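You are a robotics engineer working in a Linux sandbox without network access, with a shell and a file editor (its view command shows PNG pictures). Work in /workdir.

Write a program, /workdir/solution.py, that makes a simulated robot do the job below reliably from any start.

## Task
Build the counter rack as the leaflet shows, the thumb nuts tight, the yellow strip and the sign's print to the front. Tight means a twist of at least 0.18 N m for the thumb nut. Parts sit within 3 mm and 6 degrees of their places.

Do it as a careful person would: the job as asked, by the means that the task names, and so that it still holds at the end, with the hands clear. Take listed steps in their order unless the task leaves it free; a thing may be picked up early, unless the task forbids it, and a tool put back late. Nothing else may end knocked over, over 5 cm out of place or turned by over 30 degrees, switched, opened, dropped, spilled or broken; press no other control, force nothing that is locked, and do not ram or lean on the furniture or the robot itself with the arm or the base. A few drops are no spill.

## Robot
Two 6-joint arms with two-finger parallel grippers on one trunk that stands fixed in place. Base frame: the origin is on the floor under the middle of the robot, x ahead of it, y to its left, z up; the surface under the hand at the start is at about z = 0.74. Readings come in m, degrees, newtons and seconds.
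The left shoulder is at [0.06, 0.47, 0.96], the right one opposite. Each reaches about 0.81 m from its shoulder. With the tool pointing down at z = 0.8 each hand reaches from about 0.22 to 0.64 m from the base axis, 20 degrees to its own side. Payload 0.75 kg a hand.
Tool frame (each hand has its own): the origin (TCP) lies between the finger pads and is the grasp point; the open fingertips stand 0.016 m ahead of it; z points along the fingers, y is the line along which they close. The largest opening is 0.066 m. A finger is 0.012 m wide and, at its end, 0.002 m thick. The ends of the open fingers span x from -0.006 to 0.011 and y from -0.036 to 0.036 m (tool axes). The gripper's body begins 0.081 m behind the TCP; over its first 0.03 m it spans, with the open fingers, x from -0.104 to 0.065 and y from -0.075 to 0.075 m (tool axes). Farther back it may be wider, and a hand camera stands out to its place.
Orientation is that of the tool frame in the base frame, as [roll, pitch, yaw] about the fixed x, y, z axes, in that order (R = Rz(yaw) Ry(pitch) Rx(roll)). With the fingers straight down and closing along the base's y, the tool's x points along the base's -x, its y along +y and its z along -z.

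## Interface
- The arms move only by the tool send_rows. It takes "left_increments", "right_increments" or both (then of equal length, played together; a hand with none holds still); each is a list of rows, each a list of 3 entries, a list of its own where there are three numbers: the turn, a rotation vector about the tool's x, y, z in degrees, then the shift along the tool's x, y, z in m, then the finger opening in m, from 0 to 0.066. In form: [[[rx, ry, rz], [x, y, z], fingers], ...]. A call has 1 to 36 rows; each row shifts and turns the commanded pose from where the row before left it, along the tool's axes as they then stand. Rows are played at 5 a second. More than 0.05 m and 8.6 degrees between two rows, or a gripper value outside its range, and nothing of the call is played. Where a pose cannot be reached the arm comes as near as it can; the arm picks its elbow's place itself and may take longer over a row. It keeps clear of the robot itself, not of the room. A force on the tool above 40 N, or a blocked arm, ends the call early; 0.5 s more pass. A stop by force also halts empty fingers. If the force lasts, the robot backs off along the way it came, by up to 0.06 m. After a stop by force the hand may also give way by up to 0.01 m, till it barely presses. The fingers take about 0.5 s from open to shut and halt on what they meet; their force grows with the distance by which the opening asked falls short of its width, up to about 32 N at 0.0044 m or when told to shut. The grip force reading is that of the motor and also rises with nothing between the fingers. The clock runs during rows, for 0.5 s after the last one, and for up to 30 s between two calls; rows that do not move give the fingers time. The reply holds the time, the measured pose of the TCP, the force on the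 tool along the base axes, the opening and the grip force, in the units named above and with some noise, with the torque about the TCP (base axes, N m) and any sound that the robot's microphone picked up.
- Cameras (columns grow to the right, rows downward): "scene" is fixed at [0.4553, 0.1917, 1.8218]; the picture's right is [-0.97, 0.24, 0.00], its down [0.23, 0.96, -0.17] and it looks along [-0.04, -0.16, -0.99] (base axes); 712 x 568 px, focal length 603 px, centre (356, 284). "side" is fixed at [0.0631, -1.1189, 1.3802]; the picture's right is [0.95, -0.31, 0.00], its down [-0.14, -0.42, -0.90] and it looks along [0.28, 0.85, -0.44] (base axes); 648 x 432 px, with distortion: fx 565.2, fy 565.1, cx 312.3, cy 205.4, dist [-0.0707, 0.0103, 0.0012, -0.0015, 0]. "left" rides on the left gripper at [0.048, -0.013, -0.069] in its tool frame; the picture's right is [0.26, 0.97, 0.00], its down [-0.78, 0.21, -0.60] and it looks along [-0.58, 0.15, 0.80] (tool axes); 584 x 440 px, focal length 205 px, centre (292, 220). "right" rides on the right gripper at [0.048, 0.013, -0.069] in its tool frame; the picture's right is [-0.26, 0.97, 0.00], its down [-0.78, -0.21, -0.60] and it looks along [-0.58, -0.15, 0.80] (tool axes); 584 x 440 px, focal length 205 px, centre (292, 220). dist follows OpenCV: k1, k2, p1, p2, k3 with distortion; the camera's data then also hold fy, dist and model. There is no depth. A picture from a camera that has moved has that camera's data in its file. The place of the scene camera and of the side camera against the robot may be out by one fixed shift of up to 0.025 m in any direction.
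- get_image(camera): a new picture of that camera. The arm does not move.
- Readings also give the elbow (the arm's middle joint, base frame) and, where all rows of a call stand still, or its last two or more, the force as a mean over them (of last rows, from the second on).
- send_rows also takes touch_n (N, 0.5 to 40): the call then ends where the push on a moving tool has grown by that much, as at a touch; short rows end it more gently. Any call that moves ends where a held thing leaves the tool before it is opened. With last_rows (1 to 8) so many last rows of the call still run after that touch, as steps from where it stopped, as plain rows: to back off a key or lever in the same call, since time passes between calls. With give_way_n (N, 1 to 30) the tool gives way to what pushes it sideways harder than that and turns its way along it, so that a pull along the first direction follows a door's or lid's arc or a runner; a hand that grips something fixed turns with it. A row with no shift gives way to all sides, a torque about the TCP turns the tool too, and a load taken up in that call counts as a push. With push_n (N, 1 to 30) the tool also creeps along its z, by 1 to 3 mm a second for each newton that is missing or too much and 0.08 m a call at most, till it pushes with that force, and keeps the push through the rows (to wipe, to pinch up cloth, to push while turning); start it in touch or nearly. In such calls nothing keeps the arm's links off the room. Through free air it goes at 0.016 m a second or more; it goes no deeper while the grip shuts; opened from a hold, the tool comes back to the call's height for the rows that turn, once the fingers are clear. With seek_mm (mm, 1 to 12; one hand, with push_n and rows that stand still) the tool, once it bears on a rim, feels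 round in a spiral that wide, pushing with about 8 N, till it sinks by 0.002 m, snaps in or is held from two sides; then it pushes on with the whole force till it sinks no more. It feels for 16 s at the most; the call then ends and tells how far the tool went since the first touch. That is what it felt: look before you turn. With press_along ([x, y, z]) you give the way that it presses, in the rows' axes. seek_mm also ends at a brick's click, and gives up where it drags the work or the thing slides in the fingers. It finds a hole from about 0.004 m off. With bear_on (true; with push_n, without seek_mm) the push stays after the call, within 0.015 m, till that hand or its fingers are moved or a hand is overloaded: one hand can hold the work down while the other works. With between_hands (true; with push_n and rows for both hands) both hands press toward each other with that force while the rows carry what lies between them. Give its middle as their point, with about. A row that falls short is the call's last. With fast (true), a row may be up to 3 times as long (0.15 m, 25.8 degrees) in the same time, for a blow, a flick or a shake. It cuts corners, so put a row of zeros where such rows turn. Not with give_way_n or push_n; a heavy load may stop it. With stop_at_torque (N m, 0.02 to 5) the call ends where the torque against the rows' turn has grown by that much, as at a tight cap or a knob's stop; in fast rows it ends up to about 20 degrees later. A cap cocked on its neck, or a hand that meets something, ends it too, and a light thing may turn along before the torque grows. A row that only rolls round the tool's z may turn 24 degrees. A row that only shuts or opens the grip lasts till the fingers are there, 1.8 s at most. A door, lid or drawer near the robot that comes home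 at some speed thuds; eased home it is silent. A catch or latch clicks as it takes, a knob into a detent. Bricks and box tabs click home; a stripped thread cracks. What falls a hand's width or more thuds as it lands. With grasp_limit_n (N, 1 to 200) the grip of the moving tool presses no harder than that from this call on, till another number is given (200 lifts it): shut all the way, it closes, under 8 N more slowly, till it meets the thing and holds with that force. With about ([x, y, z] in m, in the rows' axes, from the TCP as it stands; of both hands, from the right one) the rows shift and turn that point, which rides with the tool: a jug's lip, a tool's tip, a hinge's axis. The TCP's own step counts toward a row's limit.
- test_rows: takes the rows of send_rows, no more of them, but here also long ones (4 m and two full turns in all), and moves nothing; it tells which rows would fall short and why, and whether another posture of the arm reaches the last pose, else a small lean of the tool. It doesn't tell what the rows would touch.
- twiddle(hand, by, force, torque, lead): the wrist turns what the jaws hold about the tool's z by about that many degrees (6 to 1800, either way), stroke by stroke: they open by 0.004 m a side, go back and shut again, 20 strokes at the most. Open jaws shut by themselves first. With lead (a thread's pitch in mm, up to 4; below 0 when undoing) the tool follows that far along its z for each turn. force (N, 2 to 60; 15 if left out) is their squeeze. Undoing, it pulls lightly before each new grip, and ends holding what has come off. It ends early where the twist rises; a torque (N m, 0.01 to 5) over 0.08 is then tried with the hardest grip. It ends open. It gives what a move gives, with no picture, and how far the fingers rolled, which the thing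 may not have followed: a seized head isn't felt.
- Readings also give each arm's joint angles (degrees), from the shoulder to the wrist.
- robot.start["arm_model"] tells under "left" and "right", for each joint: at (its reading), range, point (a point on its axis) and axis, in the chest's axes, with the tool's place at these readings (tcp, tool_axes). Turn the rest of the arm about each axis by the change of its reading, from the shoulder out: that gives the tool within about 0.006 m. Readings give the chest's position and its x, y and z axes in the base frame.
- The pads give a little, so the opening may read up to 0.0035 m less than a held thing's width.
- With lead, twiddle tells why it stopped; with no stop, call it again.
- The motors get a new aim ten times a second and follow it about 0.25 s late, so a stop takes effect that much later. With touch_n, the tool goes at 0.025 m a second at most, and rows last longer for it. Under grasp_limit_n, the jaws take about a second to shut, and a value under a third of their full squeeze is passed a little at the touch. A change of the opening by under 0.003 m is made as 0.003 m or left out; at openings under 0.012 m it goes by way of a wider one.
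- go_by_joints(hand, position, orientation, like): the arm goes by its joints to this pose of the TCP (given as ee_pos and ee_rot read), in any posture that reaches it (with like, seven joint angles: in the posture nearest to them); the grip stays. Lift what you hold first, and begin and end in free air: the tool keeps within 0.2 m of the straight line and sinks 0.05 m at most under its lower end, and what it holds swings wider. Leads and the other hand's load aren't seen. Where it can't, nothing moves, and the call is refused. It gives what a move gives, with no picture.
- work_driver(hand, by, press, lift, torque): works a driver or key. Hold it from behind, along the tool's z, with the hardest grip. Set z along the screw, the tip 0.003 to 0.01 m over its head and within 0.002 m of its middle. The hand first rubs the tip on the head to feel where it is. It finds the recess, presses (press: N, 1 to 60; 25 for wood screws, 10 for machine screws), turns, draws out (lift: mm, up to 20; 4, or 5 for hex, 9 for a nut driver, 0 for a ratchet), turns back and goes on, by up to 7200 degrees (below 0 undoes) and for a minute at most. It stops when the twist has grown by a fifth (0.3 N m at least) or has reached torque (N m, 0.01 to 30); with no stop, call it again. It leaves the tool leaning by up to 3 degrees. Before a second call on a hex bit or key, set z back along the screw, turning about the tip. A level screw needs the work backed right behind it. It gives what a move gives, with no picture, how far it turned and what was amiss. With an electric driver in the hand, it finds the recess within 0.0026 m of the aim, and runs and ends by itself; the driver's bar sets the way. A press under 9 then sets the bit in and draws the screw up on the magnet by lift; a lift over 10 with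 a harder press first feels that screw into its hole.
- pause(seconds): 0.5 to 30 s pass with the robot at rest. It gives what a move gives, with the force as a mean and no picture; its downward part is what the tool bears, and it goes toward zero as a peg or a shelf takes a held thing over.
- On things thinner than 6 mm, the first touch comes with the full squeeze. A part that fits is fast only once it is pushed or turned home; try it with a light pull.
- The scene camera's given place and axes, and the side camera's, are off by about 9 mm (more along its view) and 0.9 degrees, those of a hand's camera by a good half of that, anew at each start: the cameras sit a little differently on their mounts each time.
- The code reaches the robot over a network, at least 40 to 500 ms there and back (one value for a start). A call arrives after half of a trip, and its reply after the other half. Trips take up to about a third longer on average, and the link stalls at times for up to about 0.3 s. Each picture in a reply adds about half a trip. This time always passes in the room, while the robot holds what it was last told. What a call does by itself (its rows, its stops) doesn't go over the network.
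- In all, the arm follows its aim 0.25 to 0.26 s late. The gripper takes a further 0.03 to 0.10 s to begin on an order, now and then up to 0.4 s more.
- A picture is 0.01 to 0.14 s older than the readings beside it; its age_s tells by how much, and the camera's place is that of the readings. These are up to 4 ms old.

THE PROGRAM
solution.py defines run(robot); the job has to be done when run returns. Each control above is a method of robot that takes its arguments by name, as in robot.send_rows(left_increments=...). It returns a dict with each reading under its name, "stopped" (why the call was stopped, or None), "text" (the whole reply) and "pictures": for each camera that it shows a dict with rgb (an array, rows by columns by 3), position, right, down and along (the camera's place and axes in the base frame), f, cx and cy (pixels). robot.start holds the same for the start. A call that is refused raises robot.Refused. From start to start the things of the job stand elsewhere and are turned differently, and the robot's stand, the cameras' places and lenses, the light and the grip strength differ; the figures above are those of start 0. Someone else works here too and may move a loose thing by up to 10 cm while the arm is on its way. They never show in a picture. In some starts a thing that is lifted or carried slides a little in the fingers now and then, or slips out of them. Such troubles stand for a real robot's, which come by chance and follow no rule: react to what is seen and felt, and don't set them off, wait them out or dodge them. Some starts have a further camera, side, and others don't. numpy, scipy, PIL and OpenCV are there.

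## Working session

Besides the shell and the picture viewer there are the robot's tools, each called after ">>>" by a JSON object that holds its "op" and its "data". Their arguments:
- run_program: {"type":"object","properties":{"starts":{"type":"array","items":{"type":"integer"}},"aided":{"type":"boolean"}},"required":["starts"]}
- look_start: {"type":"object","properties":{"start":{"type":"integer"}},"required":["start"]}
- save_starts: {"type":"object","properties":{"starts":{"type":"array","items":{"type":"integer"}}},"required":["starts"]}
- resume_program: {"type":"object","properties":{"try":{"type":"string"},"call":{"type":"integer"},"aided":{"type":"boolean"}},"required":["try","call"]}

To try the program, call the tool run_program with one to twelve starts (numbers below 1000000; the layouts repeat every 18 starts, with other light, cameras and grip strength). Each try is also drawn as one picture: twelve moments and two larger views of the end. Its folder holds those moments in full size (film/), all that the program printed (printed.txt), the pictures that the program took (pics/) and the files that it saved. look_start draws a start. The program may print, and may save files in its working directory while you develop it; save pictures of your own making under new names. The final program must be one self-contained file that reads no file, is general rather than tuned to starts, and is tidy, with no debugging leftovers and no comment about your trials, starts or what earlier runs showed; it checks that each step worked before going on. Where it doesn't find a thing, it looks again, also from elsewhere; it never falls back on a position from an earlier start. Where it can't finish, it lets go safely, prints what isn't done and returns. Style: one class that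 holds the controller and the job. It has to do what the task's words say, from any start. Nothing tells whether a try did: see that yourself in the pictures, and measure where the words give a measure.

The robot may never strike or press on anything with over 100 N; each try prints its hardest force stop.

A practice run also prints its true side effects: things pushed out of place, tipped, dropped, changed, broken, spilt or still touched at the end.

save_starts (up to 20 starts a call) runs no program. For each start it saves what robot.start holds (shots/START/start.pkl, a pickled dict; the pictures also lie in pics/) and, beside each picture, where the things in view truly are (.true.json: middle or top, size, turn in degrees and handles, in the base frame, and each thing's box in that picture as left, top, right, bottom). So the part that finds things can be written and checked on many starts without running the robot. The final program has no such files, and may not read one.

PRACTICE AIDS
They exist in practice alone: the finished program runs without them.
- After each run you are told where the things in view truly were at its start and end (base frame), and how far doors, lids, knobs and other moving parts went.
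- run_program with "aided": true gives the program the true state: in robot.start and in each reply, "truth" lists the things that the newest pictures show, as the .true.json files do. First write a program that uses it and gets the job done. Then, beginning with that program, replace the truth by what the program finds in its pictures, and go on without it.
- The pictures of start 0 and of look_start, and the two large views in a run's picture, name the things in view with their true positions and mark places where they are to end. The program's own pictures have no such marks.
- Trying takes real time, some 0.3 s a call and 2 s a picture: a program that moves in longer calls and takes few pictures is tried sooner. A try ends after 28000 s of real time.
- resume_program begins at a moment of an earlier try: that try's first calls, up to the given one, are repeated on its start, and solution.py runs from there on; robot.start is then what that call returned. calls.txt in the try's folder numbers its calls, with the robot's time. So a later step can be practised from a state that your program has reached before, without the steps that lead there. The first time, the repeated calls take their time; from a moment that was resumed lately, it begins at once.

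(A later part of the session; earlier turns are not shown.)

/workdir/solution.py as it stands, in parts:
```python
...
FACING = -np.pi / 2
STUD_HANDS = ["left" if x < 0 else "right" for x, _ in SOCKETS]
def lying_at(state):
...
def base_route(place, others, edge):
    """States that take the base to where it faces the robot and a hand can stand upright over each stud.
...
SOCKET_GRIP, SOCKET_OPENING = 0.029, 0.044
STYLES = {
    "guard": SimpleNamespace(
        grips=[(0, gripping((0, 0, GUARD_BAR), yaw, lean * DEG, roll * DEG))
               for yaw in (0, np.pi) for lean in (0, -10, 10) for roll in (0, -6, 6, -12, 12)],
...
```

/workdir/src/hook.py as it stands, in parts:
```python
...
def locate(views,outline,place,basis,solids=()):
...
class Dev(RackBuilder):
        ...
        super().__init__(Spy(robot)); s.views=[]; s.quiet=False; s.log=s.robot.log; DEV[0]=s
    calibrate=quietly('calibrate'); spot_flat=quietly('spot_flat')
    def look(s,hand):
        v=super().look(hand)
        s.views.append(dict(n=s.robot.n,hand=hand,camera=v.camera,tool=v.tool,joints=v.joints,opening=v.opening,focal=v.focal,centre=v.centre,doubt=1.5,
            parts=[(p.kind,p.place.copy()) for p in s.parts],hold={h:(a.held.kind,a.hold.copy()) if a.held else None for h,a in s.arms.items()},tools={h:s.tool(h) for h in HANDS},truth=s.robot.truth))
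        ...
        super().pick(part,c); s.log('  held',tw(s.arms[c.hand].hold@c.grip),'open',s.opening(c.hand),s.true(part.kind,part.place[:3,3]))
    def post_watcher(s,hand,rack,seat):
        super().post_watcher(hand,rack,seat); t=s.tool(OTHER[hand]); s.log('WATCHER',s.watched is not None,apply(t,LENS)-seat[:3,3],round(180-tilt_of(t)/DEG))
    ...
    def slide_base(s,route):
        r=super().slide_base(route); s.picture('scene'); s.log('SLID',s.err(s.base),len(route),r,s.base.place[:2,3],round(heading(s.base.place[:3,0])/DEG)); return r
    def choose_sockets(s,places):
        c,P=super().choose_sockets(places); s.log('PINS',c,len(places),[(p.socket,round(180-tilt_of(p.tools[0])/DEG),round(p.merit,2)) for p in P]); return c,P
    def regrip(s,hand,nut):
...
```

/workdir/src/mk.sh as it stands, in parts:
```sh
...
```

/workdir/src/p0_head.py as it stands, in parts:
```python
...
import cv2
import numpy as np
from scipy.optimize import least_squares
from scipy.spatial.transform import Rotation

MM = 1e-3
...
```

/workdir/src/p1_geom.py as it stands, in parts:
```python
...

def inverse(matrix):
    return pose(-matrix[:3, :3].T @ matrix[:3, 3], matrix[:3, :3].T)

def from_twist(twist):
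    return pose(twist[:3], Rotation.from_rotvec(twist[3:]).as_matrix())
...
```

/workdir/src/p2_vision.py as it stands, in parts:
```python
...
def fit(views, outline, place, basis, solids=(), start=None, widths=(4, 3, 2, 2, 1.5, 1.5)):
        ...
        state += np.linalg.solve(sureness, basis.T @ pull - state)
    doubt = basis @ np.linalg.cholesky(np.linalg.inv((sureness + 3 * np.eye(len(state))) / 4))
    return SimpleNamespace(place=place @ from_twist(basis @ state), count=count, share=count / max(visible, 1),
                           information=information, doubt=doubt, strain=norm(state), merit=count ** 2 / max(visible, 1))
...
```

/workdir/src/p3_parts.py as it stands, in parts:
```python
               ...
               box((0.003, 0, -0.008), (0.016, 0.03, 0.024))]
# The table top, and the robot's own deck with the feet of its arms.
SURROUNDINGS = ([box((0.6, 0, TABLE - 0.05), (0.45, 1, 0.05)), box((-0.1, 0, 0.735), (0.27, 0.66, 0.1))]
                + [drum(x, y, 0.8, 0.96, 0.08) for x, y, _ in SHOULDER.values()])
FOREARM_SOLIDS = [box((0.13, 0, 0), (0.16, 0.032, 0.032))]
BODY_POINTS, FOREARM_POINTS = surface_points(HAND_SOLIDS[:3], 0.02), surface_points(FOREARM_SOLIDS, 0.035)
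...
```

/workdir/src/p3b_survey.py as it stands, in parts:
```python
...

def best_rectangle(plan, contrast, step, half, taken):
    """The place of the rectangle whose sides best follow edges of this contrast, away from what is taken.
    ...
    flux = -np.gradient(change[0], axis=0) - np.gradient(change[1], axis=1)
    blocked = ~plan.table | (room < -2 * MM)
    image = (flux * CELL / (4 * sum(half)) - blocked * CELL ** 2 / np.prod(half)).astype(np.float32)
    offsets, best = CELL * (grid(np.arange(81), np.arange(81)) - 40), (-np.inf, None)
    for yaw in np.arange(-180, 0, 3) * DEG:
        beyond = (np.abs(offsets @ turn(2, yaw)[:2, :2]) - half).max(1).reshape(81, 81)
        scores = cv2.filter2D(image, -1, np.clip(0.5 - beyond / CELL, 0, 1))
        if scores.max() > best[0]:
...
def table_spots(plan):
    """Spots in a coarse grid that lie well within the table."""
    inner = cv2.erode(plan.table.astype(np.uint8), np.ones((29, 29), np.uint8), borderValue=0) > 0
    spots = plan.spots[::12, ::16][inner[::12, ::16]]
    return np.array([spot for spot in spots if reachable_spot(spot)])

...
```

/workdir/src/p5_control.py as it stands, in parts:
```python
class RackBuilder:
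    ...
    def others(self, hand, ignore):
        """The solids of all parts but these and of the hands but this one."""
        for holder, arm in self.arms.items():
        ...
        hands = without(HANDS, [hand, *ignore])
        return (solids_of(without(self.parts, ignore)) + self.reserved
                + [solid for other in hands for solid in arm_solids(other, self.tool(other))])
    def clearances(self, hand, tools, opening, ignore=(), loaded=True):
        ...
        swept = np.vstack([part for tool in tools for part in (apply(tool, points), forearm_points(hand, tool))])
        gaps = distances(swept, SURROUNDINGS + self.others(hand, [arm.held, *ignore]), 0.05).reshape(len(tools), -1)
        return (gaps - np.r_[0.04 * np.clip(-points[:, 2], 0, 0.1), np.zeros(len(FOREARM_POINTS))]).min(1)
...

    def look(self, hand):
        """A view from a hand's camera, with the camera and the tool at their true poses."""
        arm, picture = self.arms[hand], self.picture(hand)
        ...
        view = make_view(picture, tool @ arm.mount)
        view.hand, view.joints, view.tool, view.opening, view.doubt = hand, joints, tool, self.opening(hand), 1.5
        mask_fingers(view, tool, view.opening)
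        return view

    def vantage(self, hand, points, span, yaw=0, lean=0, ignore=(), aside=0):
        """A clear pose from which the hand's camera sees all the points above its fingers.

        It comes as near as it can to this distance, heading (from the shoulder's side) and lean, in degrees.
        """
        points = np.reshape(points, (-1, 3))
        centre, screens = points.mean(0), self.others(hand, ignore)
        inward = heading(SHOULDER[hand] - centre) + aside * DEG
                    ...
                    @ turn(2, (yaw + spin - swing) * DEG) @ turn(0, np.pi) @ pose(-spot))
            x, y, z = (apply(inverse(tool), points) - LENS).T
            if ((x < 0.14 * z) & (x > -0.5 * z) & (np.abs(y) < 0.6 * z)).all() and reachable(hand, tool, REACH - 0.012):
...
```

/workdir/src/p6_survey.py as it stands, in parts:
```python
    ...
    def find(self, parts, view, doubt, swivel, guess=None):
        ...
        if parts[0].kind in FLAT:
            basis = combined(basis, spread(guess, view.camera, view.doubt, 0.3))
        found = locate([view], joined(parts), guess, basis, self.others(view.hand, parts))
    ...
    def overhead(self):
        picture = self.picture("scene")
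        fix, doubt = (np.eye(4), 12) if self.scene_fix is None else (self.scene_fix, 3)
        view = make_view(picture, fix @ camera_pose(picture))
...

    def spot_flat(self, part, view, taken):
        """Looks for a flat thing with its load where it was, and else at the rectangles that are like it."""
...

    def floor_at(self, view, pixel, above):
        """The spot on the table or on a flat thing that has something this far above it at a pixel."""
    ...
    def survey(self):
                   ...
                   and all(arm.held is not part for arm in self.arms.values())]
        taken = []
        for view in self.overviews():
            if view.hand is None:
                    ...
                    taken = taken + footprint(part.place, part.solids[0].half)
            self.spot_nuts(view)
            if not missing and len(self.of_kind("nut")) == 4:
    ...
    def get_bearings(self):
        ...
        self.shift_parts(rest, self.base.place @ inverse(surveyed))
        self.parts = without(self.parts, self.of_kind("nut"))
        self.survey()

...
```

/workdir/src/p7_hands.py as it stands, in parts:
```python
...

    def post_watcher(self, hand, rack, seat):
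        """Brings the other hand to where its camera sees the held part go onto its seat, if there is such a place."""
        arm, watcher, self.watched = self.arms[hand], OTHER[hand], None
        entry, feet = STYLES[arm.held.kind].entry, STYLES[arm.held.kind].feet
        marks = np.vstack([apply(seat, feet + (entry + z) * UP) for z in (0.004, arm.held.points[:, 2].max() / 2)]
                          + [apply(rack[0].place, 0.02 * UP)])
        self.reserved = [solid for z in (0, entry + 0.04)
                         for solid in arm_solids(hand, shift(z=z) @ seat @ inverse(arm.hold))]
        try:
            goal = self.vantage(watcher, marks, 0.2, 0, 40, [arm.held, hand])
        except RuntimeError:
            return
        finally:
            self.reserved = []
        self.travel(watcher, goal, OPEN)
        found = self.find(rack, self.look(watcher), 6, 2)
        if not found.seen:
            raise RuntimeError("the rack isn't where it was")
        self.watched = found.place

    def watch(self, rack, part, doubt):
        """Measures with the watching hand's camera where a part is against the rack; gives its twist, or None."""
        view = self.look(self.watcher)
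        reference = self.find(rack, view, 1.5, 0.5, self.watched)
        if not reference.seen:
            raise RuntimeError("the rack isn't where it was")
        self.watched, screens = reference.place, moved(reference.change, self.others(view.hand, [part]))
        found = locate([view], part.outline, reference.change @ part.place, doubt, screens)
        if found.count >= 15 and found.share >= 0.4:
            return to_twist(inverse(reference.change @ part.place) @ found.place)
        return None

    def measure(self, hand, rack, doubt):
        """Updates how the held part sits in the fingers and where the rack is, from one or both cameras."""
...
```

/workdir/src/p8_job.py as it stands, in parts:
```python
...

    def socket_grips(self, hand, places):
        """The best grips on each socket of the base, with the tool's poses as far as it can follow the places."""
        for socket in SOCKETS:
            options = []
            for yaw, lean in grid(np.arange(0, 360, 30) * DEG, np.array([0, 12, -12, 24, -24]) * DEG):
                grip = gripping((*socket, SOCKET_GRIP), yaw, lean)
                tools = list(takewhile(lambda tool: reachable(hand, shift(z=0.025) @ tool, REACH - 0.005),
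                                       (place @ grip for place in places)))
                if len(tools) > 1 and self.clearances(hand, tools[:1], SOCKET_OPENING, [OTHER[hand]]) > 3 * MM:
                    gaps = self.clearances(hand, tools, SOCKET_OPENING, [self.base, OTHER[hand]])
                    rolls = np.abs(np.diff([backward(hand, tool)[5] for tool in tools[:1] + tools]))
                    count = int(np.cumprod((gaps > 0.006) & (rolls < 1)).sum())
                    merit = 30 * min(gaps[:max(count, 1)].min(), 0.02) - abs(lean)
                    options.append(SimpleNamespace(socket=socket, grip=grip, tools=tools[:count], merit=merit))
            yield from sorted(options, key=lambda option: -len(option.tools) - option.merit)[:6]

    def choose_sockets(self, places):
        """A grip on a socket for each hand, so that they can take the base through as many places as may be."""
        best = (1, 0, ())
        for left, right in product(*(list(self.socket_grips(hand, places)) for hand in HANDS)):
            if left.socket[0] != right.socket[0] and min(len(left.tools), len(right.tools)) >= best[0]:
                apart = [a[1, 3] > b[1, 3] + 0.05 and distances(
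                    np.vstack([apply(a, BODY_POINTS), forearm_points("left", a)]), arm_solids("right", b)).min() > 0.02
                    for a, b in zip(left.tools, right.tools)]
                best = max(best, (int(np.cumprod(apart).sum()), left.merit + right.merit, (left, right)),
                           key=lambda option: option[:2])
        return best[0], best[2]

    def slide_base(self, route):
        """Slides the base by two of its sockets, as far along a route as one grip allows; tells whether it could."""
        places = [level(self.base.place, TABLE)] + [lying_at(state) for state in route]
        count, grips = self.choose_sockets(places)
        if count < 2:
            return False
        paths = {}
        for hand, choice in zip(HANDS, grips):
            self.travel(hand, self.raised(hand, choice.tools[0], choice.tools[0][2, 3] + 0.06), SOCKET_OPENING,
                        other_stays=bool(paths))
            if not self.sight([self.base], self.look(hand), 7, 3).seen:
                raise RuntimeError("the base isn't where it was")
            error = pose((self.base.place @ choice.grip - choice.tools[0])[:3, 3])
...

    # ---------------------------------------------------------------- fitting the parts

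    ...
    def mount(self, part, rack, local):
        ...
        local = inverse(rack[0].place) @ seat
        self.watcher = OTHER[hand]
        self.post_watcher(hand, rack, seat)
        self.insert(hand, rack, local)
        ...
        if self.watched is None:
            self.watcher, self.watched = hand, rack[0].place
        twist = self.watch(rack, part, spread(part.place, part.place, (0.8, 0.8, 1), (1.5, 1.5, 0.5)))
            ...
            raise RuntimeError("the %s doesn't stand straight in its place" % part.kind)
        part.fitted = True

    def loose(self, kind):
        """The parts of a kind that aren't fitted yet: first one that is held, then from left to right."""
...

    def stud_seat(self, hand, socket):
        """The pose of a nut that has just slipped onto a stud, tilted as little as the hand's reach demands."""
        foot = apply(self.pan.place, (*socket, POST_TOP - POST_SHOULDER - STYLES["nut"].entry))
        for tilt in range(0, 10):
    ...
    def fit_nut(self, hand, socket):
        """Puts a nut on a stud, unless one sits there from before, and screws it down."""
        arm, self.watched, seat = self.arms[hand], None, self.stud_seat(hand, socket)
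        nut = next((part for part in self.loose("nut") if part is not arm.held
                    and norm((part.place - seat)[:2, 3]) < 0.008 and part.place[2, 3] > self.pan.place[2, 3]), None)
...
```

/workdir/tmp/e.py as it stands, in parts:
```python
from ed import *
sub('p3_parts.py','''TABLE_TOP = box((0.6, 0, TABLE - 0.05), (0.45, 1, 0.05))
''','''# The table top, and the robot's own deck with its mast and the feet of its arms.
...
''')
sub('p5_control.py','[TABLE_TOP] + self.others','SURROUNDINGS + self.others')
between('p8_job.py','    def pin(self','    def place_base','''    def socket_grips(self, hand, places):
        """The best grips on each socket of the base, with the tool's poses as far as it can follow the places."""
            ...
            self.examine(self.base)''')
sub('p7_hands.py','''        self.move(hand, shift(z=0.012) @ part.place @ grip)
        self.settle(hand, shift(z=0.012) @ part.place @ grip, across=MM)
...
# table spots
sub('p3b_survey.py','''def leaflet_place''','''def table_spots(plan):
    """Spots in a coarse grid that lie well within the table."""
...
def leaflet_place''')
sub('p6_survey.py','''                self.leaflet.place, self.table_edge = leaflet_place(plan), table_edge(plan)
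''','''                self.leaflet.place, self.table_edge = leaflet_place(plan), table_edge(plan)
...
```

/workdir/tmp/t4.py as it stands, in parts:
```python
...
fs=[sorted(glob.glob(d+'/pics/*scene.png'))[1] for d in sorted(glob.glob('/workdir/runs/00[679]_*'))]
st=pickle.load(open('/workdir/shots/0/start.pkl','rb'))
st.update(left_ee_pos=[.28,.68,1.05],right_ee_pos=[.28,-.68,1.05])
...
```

```bash
cd /workdir/tmp; cat > e1.py <<'E'
from ed import *
between('p1_geom.py','def inverse(matrix):','def from_twist','')
sub('p0_head.py','import numpy as np\n','import numpy as np\nfrom numpy.linalg import inv as inverse\n')
sub('p2_vision.py','''    doubt = basis @ np.linalg.cholesky(np.linalg.inv((sureness + 3 * np.eye(len(state))) / 4))
''','''    sizes, axes = np.linalg.eigh(sureness)
    doubt = basis @ axes * 2 / np.sqrt(np.maximum(sizes, 1) + 3)
''')
between('p3_parts.py','# The table top, and the robot','FOREARM_SOLIDS =','''TABLE_SOLIDS = [box((0.6, 0, TABLE - 0.05), (0.45, 1, 0.05))]
TRUNK_SOLIDS = [box((-0.1, 0, 0.735), (0.27, 0.66, 0.1))] + [drum(*spot[:2], 0.8, 0.96, 0.08) for spot in SHOULDER.values()]
''')
sub('p5_control.py','"""The solids of all parts but these and of the hands but this one."""','"""The solids of the trunk, of all parts but these and of the hands but this one."""')
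sub('p5_control.py','return (solids_of(without(self.parts, ignore)) + self.reserved','return (TRUNK_SOLIDS + solids_of(without(self.parts, ignore)) + self.reserved')
sub('p5_control.py','SURROUNDINGS + self.others','TABLE_SOLIDS + self.others')
sub('p5_control.py','''        view.hand, view.joints, view.tool, view.opening, view.doubt = hand, joints, tool, self.opening(hand), 1.5
''','''        view.hand, view.joints, view.tool, view.opening, view.doubt = hand, joints, tool, self.opening(hand), doubt
''')
sub('p5_control.py','''    def look(self, hand):
        """A view from a hand's camera, with the camera and the tool at their true poses."""''','''    def look(self, hand, doubt=(1.5, 0.3)):
        """A view from a hand's camera, with the camera and the tool at their true poses within a doubt."""''')
sub('p6_survey.py','spread(guess, view.camera, view.doubt, 0.3)','spread(guess, view.camera, *view.doubt)')
sub('p6_survey.py','(np.eye(4), 12) if self.scene_fix is None else (self.scene_fix, 3)','(np.eye(4), (12, 0.3)) if self.scene_fix is None else (self.scene_fix, (3, 0.3))')
sub('hook.py','''    def look(s,hand):
        v=super().look(hand)''','''    def look(s,hand,*a):
        v=super().look(hand,*a)''')
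sub('hook.py','doubt=1.5,','doubt=v.doubt,')
# vantage with extra points that need only be in the window
sub('p5_control.py','lean=0, ignore=(), aside=0):','lean=0, ignore=(), aside=0, around=()):')
sub('p5_control.py','''        """A clear pose from which the hand's camera sees all the points above its fingers.

        It comes as near as it can to this distance, heading (from the shoulder's side) and lean, in degrees.
        """
        points = np.reshape(points, (-1, 3))
        centre, screens = points.mean(0), self.others(hand, ignore)''','''        """A clear pose from which the hand's camera sees all the points, with what is around them in its picture.

        It comes as near as it can to this distance, heading (from the shoulder's side) and lean, in degrees.
        """
        points = np.reshape(points, (-1, 3))
        framed = np.vstack([points, np.reshape(around, (-1, 3))])
        centre, screens = framed.mean(0), self.others(hand, ignore)''')
sub('p5_control.py','x, y, z = (apply(inverse(tool), points) - LENS).T','x, y, z = (apply(inverse(tool), framed) - LENS).T')
between('p7_hands.py','    def post_watcher(','    def measure(','''    def post_watcher(self, hand, rack, seat):
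        """Brings the other hand to where its camera sees the held part go onto its seat, if there is such a place."""
        arm, self.watcher, self.watched = self.arms[hand], OTHER[hand], None
        entry, feet = STYLES[arm.held.kind].entry, STYLES[arm.held.kind].feet
        marks = np.vstack([apply(seat, feet + (entry + z) * UP) for z in (0.004, arm.held.points[:, 2].max() / 2)])
        around = apply(rack[0].place, [(*socket, PLATE) for socket in SOCKETS] if len(rack) > 1 else PLATE * UP)
        self.reserved = [solid for z in (0, entry + 0.04)
                         for solid in arm_solids(hand, shift(z=z) @ seat @ inverse(arm.hold))]
        try:
            goal = self.vantage(self.watcher, marks, 0.27 if len(rack) > 1 else 0.2, 0, 40, [arm.held, hand], 0, around)
        except RuntimeError:
            return
        finally:
            self.reserved = []
        self.travel(self.watcher, goal, OPEN)
        self.watched = self.find(rack, self.look(self.watcher, (5, 1.2)), 4, 1.5)
        if not self.watched.seen:
            raise RuntimeError("the rack isn't where it was")

    def watch(self, rack, part, doubt):
        """Measures with the watching hand's camera where a part is against the rack; gives its twist, or None."""
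        view = self.look(self.watcher, (0.3, 0.1))
        reference = self.find(rack, view, 1, 0.3, self.watched.place)
        if reference.seen:
            self.watched = reference
        elif reference.count > 150 * reference.share:
            raise RuntimeError("the rack isn't where it was")
        guess, screens = reference.change @ part.place, moved(reference.change, self.others(view.hand, [part]))
        found = locate([view], part.outline, guess, doubt, screens)
        return to_twist(inverse(guess) @ found.place) if found.count >= 15 and found.share >= 0.4 else None

''')
sub('p8_job.py','''        self.watcher = OTHER[hand]
        self.post_watcher''','''        self.post_watcher''')
sub('p8_job.py','self.watcher, self.watched = hand, rack[0].place','self.watcher, self.watched = hand, self.find(rack, self.look(hand), 2, 0.5)')
sub('p8_job.py','''        part.fitted = True

    def loose''','''        part.place, part.fitted = rack[0].place @ local, True

    def loose''')
between('p8_job.py','    def socket_grips(','    # ---------------------------------------------------------------- fitting the parts','''    def socket_grips(self, hand, places):
        """The best grips on each socket of the base, with the tool's poses as far as it can follow the places."""
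        for socket in SOCKETS:
            options = []
            for yaw, lean in grid(np.arange(0, 360, 30) * DEG, np.array([0, 12, -12, 24, -24, 36, -36, 48, -48]) * DEG):
                grip = gripping((*socket, SOCKET_GRIP), yaw, lean)
                tools = list(takewhile(lambda tool: reachable(hand, shift(z=0.025) @ tool, REACH - 0.005),
                                       (place @ grip for place in places)))
                if len(tools) > 1 and self.clearances(hand, tools[:1], SOCKET_OPENING, [OTHER[hand]]) > 3 * MM:
                    gaps = self.clearances(hand, tools, SOCKET_OPENING, [self.base, OTHER[hand]])
                    rolls = np.abs(np.diff([backward(hand, tool)[5] for tool in tools[:1] + tools]))
                    count = int(np.cumprod((gaps > 0.006) & (rolls < 1)).sum())
                    merit = 30 * min(gaps[:max(count, 1)].min(), 0.02) - abs(lean)
                    options.append(SimpleNamespace(socket=socket, grip=grip, tools=tools[:count], merit=merit))
            yield from sorted(options, key=lambda option: -len(option.tools) - 4 * option.merit)[:8]

    def choose_sockets(self, places):
        """How many of the places the base can be taken through, and by which grips: with both hands, else with one."""
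        grips, best = {hand: list(self.socket_grips(hand, places)) for hand in HANDS}, (1, 0, {})
        for left, right in product(*grips.values()):
            if left.socket[0] != right.socket[0] and min(len(left.tools), len(right.tools)) >= best[0]:
                apart = [a[1, 3] > b[1, 3] + 0.05 and distances(
                    np.vstack([apply(a, BODY_POINTS), forearm_points("left", a)]), arm_solids("right", b)).min() > 0.02
                    for a, b in zip(left.tools, right.tools)]
                merit = left.merit + right.merit + 0.3 * (left.socket[1] != right.socket[1])
                best = max(best, (int(np.cumprod(apart).sum()), merit, {"left": left, "right": right}),
                           key=lambda option: option[:2])
        if best[0] < 2:
            best = max([best] + [(min(len(grip.tools), 8), grip.merit, {hand: grip})
                                 for hand in HANDS for grip in grips[hand]], key=lambda option: option[:2])
        return best[0], best[2]

    def slide_base(self, route):
        """Takes the base by its sockets as far along a route as one grip allows; tells whether it could.

        Two hands lift it a little, so that its feet don't catch on the table's edge.
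        """
        places = [level(self.base.place, TABLE)] + [lying_at(state) for state in route]
        count, grips = self.choose_sockets(places)
        if count < 2:
            return False
        paths, lift = {}, shift(z=0.014 if len(grips) > 1 else 0)
        for hand, choice in grips.items():
            self.travel(hand, self.raised(hand, choice.tools[0], choice.tools[0][2, 3] + 0.06), SOCKET_OPENING,
                        other_stays=bool(paths))
            if not self.sight([self.base], self.look(hand), 7, 3).seen:
                raise RuntimeError("the base isn't where it was")
            error = pose((self.base.place @ choice.grip - choice.tools[0])[:3, 3])
            self.close_in(hand, error @ choice.tools[0], 0.022)
            paths[hand] = [self.arms[hand].goal] + [backward(hand, lift @ error @ tool) for tool in choice.tools[:count]]
        self.send({hand: self.rows_still(hand, 2, 0) for hand in grips})
        if min(map(self.opening, grips)) < SOCKET_RADIUS:
            raise RuntimeError("the fingers don't hold the base")
        self.follow(paths, 0.05, rest=2)
        for _ in range(2):
            for hand in grips:
                self.arms[hand].bias += 0.8 * (self.arms[hand].goal - self.joints(hand))
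            self.play({hand: [self.aim_for(hand, self.arms[hand].goal)] for hand in grips}, rest=2)
        for hand in grips:
            self.arms[hand].bias[1:] = 0
        self.follow({hand: self.straight(hand, inverse(lift) @ self.planned(hand)) for hand in grips}, 0.02, rest=2)
        self.shift_parts(self.with_load(self.base), places[count - 1] @ inverse(self.base.place))
        for hand in grips:
            self.arms[hand].bias = np.zeros(6)
            self.relax(hand)
        self.send({hand: self.rows_still(hand, 2, SOCKET_OPENING) for hand in grips})
        for hand in reversed(grips):
            self.rise(hand, 0.05)
            self.park(hand, other_stays=True)
        return True

    def place_base(self):
        """Slides and turns the base until it faces the robot with all its studs in reach."""
        for _ in range(6):
            self.examine(self.base)
            route = base_route(self.base.place, without(self.parts, self.with_load(self.base)), self.table_edge)
            if not route or not self.slide_base(route):
                break
            self.survey()
        self.examine(self.base)
        if abs(wrap(heading(self.base.place[:3, 0]) - FACING)) > 20 * DEG:
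            raise RuntimeError("the base doesn't come to face the front")
        for hand, socket in zip(STUD_HANDS, SOCKETS):
            self.stud_seat(hand, self.base.place @ shift(*socket, SEAT + POST_SHOULDER))

''')
sub('p8_job.py','def stud_seat(self, hand, socket):','def stud_seat(self, hand, hole):')
sub('p8_job.py','"""The pose of a nut that has just slipped onto a stud, tilted','"""The pose of a nut that has just slipped onto the stud in a hole, tilted')
sub('p8_job.py','foot = apply(self.pan.place, (*socket, POST_TOP - POST_SHOULDER - STYLES["nut"].entry))','foot = hole[:3, 3] + (POST_TOP - POST_SHOULDER - STYLES["nut"].entry) * UP')
sub('p8_job.py','self.stud_seat(hand, socket)\n        nut = next','self.stud_seat(hand, self.pan.place @ shift(*socket))\n        nut = next')
sub('hook.py',"round(p.merit,2)) for p in P])","round(float(p.merit),2)) for p in P.values()])")
sub('hook.py',"r=super().slide_base(route); s.picture('scene'); s.log","r=super().slide_base(route); s.log")
E
python3 e1.py; cd /workdir/src; ./mk.sh xa.py; cat > /workdir/tmp/t10.py <<'E'
import sys,os,glob,json,pickle,time; import numpy as np,cv2
src=open('/workdir/solution.py').read(); os.chdir('/tmp'); exec(src)
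run,ck,pic=sys.argv[1:4]
st=pickle.load(open('/workdir/shots/0/start.pkl','rb'))
st.update(left_ee_pos=[.28,.68,1.05],right_ee_pos=[.28,-.68,1.05])
class T(Dev):
    def picture(s,c): f='/workdir/runs/%s/pics/%s'%(run,pic); j=json.load(open(f[:-4]+'.json')); j['rgb']=cv2.imread(f)[...,::-1]; return j
    def overviews(s): s.v=s.overhead(); yield s.v
    def find(s,parts,*a):
        f=super().find(parts,*a); print(parts[0].kind,f.count,round(f.share,2),f.place[:3,3],round(heading(f.place[:3,0])/DEG)); return f
b=T(SimpleNamespace(start=st,Refused=KeyError)); b.restore('/workdir/runs/%s/ck_%s.pkl'%(run,ck)); b.survey()
E
python3 /workdir/tmp/t10.py 024_start2 sortingthenuts 143_scene.png 2>&1 | tail -20
```

```text
built
base 20 0.05 [0.464 0.022 0.74 ] 91
base 52 0.22 [0.452 0.312 0.74 ] -102
base 73 0.3 [0.452 0.312 0.74 ] 78
base 111 0.29 [0.44  0.016 0.74 ] -63
base 111 0.3 [0.44  0.016 0.74 ] 117
base 47 0.13 [0.78  0.428 0.74 ] -96
base 52 0.15 [0.78  0.428 0.74 ] 84
pan 412 0.73 [0.4505 0.311  0.74  ] -103
post board 442 0.86 [ 0.5367 -0.2607  0.7386] -90
sign board 270 0.83 [0.6361 0.3569 0.7414] -93
Traceback (most recent call last):
  File "/workdir/tmp/t10.py", line 11, in <module>
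    b=T(SimpleNamespace(start=st,Refused=KeyError)); b.restore('/workdir/runs/%s/ck_%s.pkl'%(run,ck)); b.survey()
                                                                                                       ~~~~~~~~^^
  File "<string>", line 2064, in survey
  File "<string>", line 1396, in survey
RuntimeError: the base isn't found
```

```bash
cd /workdir/tmp; cat > e2.py <<'E'
from ed import *
sub('p3b_survey.py','''    blocked = ~plan.table | (room < -2 * MM)
''','''    blocked = (room < -2 * MM) | (cv2.dilate(plan.table.astype(np.uint8), np.ones((35, 35), np.uint8)) == 0)
''')
sub('p3b_survey.py','scores = cv2.filter2D(image, -1, np.clip(0.5 - beyond / CELL, 0, 1))','scores = cv2.filter2D(image, -1, np.clip(0.5 - beyond / CELL, 0, 1)) - ~within_table(plan, 0.03)')
sub('p3b_survey.py','''def best_rectangle(''','''def within_table(plan, margin):
    """The cells that lie this far inside the table's edges; a margin below zero takes in cells outside."""
    inside = plan.table.astype(np.uint8)
    return CELL * (cv2.distanceTransform(inside, cv2.DIST_L2, 3) - cv2.distanceTransform(1 - inside, cv2.DIST_L2, 3)) > margin


def best_rectangle(''')
sub('p3b_survey.py','(cv2.dilate(plan.table.astype(np.uint8), np.ones((35, 35), np.uint8)) == 0)','~within_table(plan, -0.08)')
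sub('p3b_survey.py','''    offsets, best = CELL''','''    outside = ~within_table(plan, 0.03)
    offsets, best = CELL''')
sub('p3b_survey.py',' - ~within_table(plan, 0.03)\n',' - outside\n')
sub('p3b_survey.py','''    inner = cv2.erode(plan.table.astype(np.uint8), np.ones((29, 29), np.uint8), borderValue=0) > 0
    spots = plan.spots[::12, ::16][inner[::12, ::16]]
''','''    spots = plan.spots[::12, ::16][within_table(plan, 0.056)[::12, ::16]]
''')
between('p6_survey.py','    def spot_flat(','    def floor_at(','''    def search_flat(self, part, view, taken):
        """The best fit of a flat thing with its load to the rectangles in a view that are like it."""
        top = self.pan if part is self.base and self.pan.fitted else part
        contrast, step, edge = FLAT[top.kind]
        plan, half = make_plan(view, TABLE + top.place[2, 3] - part.place[2, 3] + edge), part.solids[0].half[:2]
        fits = []
        while len(fits) < 6 and not any(found.share > 0.66 for found in fits):
            place = best_rectangle(plan, contrast, step, half, taken)
            taken = taken + footprint(place, half)
            fits += [self.find(self.with_load(part), view, 5, 2, guess) for guess in (place, place @ turn(2, np.pi))]
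        return fits

    def spot_flats(self, parts, view):
        """Looks for flat things where they were, and else all over the view; gives those that aren't found."""
        fits = [[self.find(self.with_load(part), view, 6, 2)] if part.place[2, 3] > TABLE / 2 else [] for part in parts]
        taken, missing = footprint(self.leaflet.place @ shift(y=0.15), (0.21, 0.15)), []
        for part, options in sorted(zip(parts, fits), key=lambda pair: not any(found.share > 0.66 for found in pair[1])):
            if not any(found.share > 0.66 for found in options):
                options += self.search_flat(part, view, taken)
            best = max(options, key=lambda found: found.merit)
            if best.share < 0.55:
                missing.append(part)
                continue
            self.shift_parts(self.with_load(part), level(best.place, TABLE) @ inverse(part.place))
            part.examined, taken = False, taken + footprint(part.place, part.solids[0].half)
        return missing

''')
between('p6_survey.py','        taken = []\n        for view in self.overviews','            self.spot_nuts(view)','''        self.parts = [part for part in self.parts if part.kind != "nut" or part.examined or part.carrier]
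        for view in self.overviews():
            if view.hand is None:
                plan = make_plan(view, TABLE)
                self.leaflet.place, self.table_edge = leaflet_place(plan), table_edge(plan)
                self.table_spots = table_spots(plan)
            missing = self.spot_flats(missing, view)
''')
sub('p6_survey.py','''        self.parts = without(self.parts, self.of_kind("nut"))
        self.survey()''','''        self.survey()''')
sub('hook.py',"spot_flat=quietly('spot_flat')","spot_flats=quietly('spot_flats')")
E
python3 e2.py; cd /workdir/src; ./mk.sh xa.py; python3 /workdir/tmp/t10.py 024_start2 sortingthenuts 143_scene.png 2>&1 | tail -20; cat /workdir/tmp/fk/all.sh; cat /workdir/tmp/fk/dry.py
```

```text
built
base 20 0.05 [0.464 0.022 0.74 ] 91
pan 412 0.73 [0.4505 0.311  0.74  ] -103
post board 442 0.86 [ 0.5367 -0.2607  0.7386] -90
sign board 270 0.83 [0.6361 0.3569 0.7414] -93
base 358 0.95 [0.3761 0.0325 0.7411] -152
base 325 0.85 [0.376  0.0324 0.7419] 28
cd /workdir/tmp/fk; (python3 dry.py 0 1 2 3 4 5 6 7 8 > a.txt 2>&1 & python3 dry.py 9 10 11 12 13 14 15 16 17 > b.txt 2>&1; wait); cat a.txt b.txt | grep -v tightened | paste -s | sed 's/==/\n/g' | cut -c1-200; grep -H -E "FAULT" */log.txt | cut -c1-220
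# logic-only dry run: perfect motion and an oracle for vision
import sys,time,os,glob,json; sys.path[:0]=['/workdir','/workdir/src']
import numpy as np, solution as S, fake, lib
from types import SimpleNamespace as NS
S.lag=lambda q,w:np.zeros(6); S.Dev.draw=lambda *a:None; S.Dev.dump=lambda s:None; S.Dev.checkpoint=lambda s,n:None
def loc(v,o,p,b,so=()):
    flip=o.__name__[:3] in('bas','pan','sig') and getattr(loc,'last',None) is not None and loc.v is v[0] and loc.o==o.__name__ and (loc.last[:3,0]@p[:3,0])<0
    loc.last,loc.v,loc.o=p,v[0],o.__name__
    return NS(place=p,share=1,count=100,merit=100-flip,strain=0,doubt=S.spread(p,p,.2,.1),information=np.eye(6))
S.locate=loc
class D(S.Dev):
    def get_bearings(s):
        for h in S.HANDS: s.park(h)
        P,s.table_edge=lib.layout(s.n0); s.scene_fix=np.eye(4); s.table_spots=S.table_spots(S.make_plan(s.overhead(),.74))
        for k in('base','pan','post board','sign board','leaflet'):
            p=s.of_kind(k)[0]; s.shift_parts(s.with_load(p),[q for q in P if q.kind==k][0].place@S.inverse(p.place))
        T={tuple(t['centre']):t for f in glob.glob(f'/workdir/shots/{s.n0}/pics/*.true.json') for t in json.load(open(f))['things'] if t['name']=='thumb nut'}
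        for t in T.values(): s.parts.append(S.make_part('nut',S.pose(t['centre'])@S.turn(2,(90 if t['tilt']==106 else 0)*S.DEG)@S.turn(1,t['tilt']*S.DEG)@S.shift(z=-.01525)))
    def examine_nut(s,nut):
        if not nut.examined: s.close_look(nut,.15,8); s.close_look(nut,.15,40,50); nut.examined=True
    def opening(s,h): return s.arms[h].grip or .02
    def check_grip(s,h,p): pass
    def twist(s,h): return .35
    def survey(s): pass
    max_faults=0
class F(fake.Fake):
    k=0
    def send_rows(s,**kw):
        r=super().send_rows(**kw)
        if 'stop_at_torque' in kw:
            s.k+=1
            if s.k%8==0: r['stopped']='torque'
        s.t=getattr(s,'t',0)+.9+.2*len(kw.get('left_increments') or kw['right_increments']); r['t']=round(s.t); return r
for n in map(int,sys.argv[1:]):
    os.makedirs(str(n),exist_ok=True); os.chdir(str(n)); open('log.txt','w').close()
    d=D(F(n)); d.n0=n; t=time.process_time(); print('== layout',n)
    try: d.build()
    except KeyboardInterrupt: pass
    print('calls',d.robot.n,'t',d.robot.t,'cpu',round(time.process_time()-t)); os.chdir('..')
```

```bash
cd /workdir/src; ./mk.sh xa.py; (cd ../tmp/fk; python3 dry.py 2 | tail -5; grep -E "FAULT|PINS|WATCHER" 2/log.txt | cut -c1-200); cat > xb.py <<'E'
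def experiment(s):
    s.restore('/workdir/runs/024_start14/ck_post4.pkl')
    for p in s.of_kind('post'):
        l=inverse(s.base.place)@p.place; p.place=s.base.place@shift(*min(SOCKETS,key=lambda k:norm(l[:2,3]-k)),SEAT)
    s.only=['the top pan','nut 1','nut 2','nut 3','nut 4','the sign','clearing the hands']; s.build()
E
./mk.sh xb.py
```

```text
built
== layout 2
The rack is built.
calls 471 t 1015 cpu 30
[42] PINS 25 41 [((0.095, -0.048), 0, 0.6), ((-0.095, 0.048), 24, 0.17)]
[62] PINS 18 18 [((-0.095, -0.048), 0, 0.6), ((0.095, 0.048), 0, 0.6)]
[93] WATCHER True [-0.2109 -0.0806  0.141 ] 56
[119] WATCHER True [-0.1034  0.1407  0.0989] 64
[142] WATCHER True [0.0675 0.1364 0.139 ] 56
[165] WATCHER True [-0.1812  0.1357  0.1653] 48
[188] WATCHER True [-0.1303  0.1425  0.124 ] 56
[213] WATCHER True [-0.0298 -0.2851  0.073 ] 72
[455] WATCHER True [-0.2042 -0.0369  0.0933] 64
built
```

>>> {"op": "resume_program", "data": {"try": "024_start14", "call": 235, "aided": true}}

```text
start 14: the program ran to its end; ended at 1079 s after 254 calls; force stops 0; side effects: cr nut1 is still touched; picture: runs/025_start14/film.png
truly, at the start (base frame, m): rack base middle [0.488, 0.13, 0.759], turned -90.0 degrees; top pan middle [0.421, 0.465, 0.751], turned -87.0 degrees; rack post middle [0.533, -0.071, 0.819], turned -90.0 degrees; rack post middle [0.533, -0.127, 0.819], turned -90.0 degrees; rack post middle [0.533, -0.183, 0.819], turned -90.0 degrees; rack post middle [0.533, -0.239, 0.819], turned -90.0 degrees; wire guard middle [0.554, 0.407, 0.779], turned -93.0 degrees; price sign middle [0.607, 0.404, 0.787], turned -93.0 degrees; thumb nut middle [0.45, -0.048, 0.765], turned 50.0 degrees; thumb nut middle [0.448, -0.127, 0.765], turned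 90.0 degrees; thumb nut middle [0.448, -0.183, 0.765], turned 90.0 degrees; thumb nut middle [0.448, -0.239, 0.765], turned 90.0 degrees; sign board middle [0.579, 0.406, 0.757], turned -93.0 degrees
truly, at the end (base frame, m): rack base middle [0.352, 0.098, 0.759], turned -89.0 degrees; top pan middle [0.352, 0.097, 0.892], turned -90.0 degrees; rack post middle [0.399, 0.194, 0.825], turned 116.0 degrees; rack post middle [0.304, 0.191, 0.825], turned 28.0 degrees; rack post middle [0.403, 0.004, 0.825], turned -75.0 degrees; rack post middle [0.307, 0.002, 0.825], turned 0.0 degrees; wire guard middle [0.284, 0.096, 0.785], turned -89.0 degrees; price sign middle [0.607, 0.404, 0.787], turned -93.0 degrees; thumb nut middle [0.298, 0.686, 1.037], turned -84.0 degrees; thumb nut middle [0.399, 0.194, 0.899], turned 166.0 degrees; thumb nut middle [0.448, -0.183, 0.765], turned 90.0 degrees; thumb nut middle [0.448, -0.239, 0.765], turned 90.0 degrees
nut 1: the fingers don't hold the nut
nut 2: the nut can't be seen against the rack
nut 2: the left hand has no clear way
nut 2: the left hand has no clear way
nut 2: the left hand has no clear way
nut 2: the left hand has no clear way
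clearing the hands: the left hand has no clear way
                                                  ~~~~~~~^^
  File "solution.py", line 2014, in build
    self.attempt("clearing the hands", self.withdraw)
    ~~~~~~~~~~~~^^^^^^^^^^^^^^^^^^^^^^^^^^^^^^^^^^^^^
  File "solution.py", line 2108, in attempt
    ok=super().attempt(name,wrapped); s.checkpoint(name.replace(' ','')); s.dump(); return ok
  File "solution.py", line 1991, in attempt
    self.recover()
    ~~~~~~~~~~~~^^
  File "solution.py", line 2111, in recover
    if s.faults>s.max_faults: raise KeyboardInterrupt
                              ^^^^^^^^^^^^^^^^^^^^^^^
KeyboardInterrupt

real 847 cpu 71 calls 254
```

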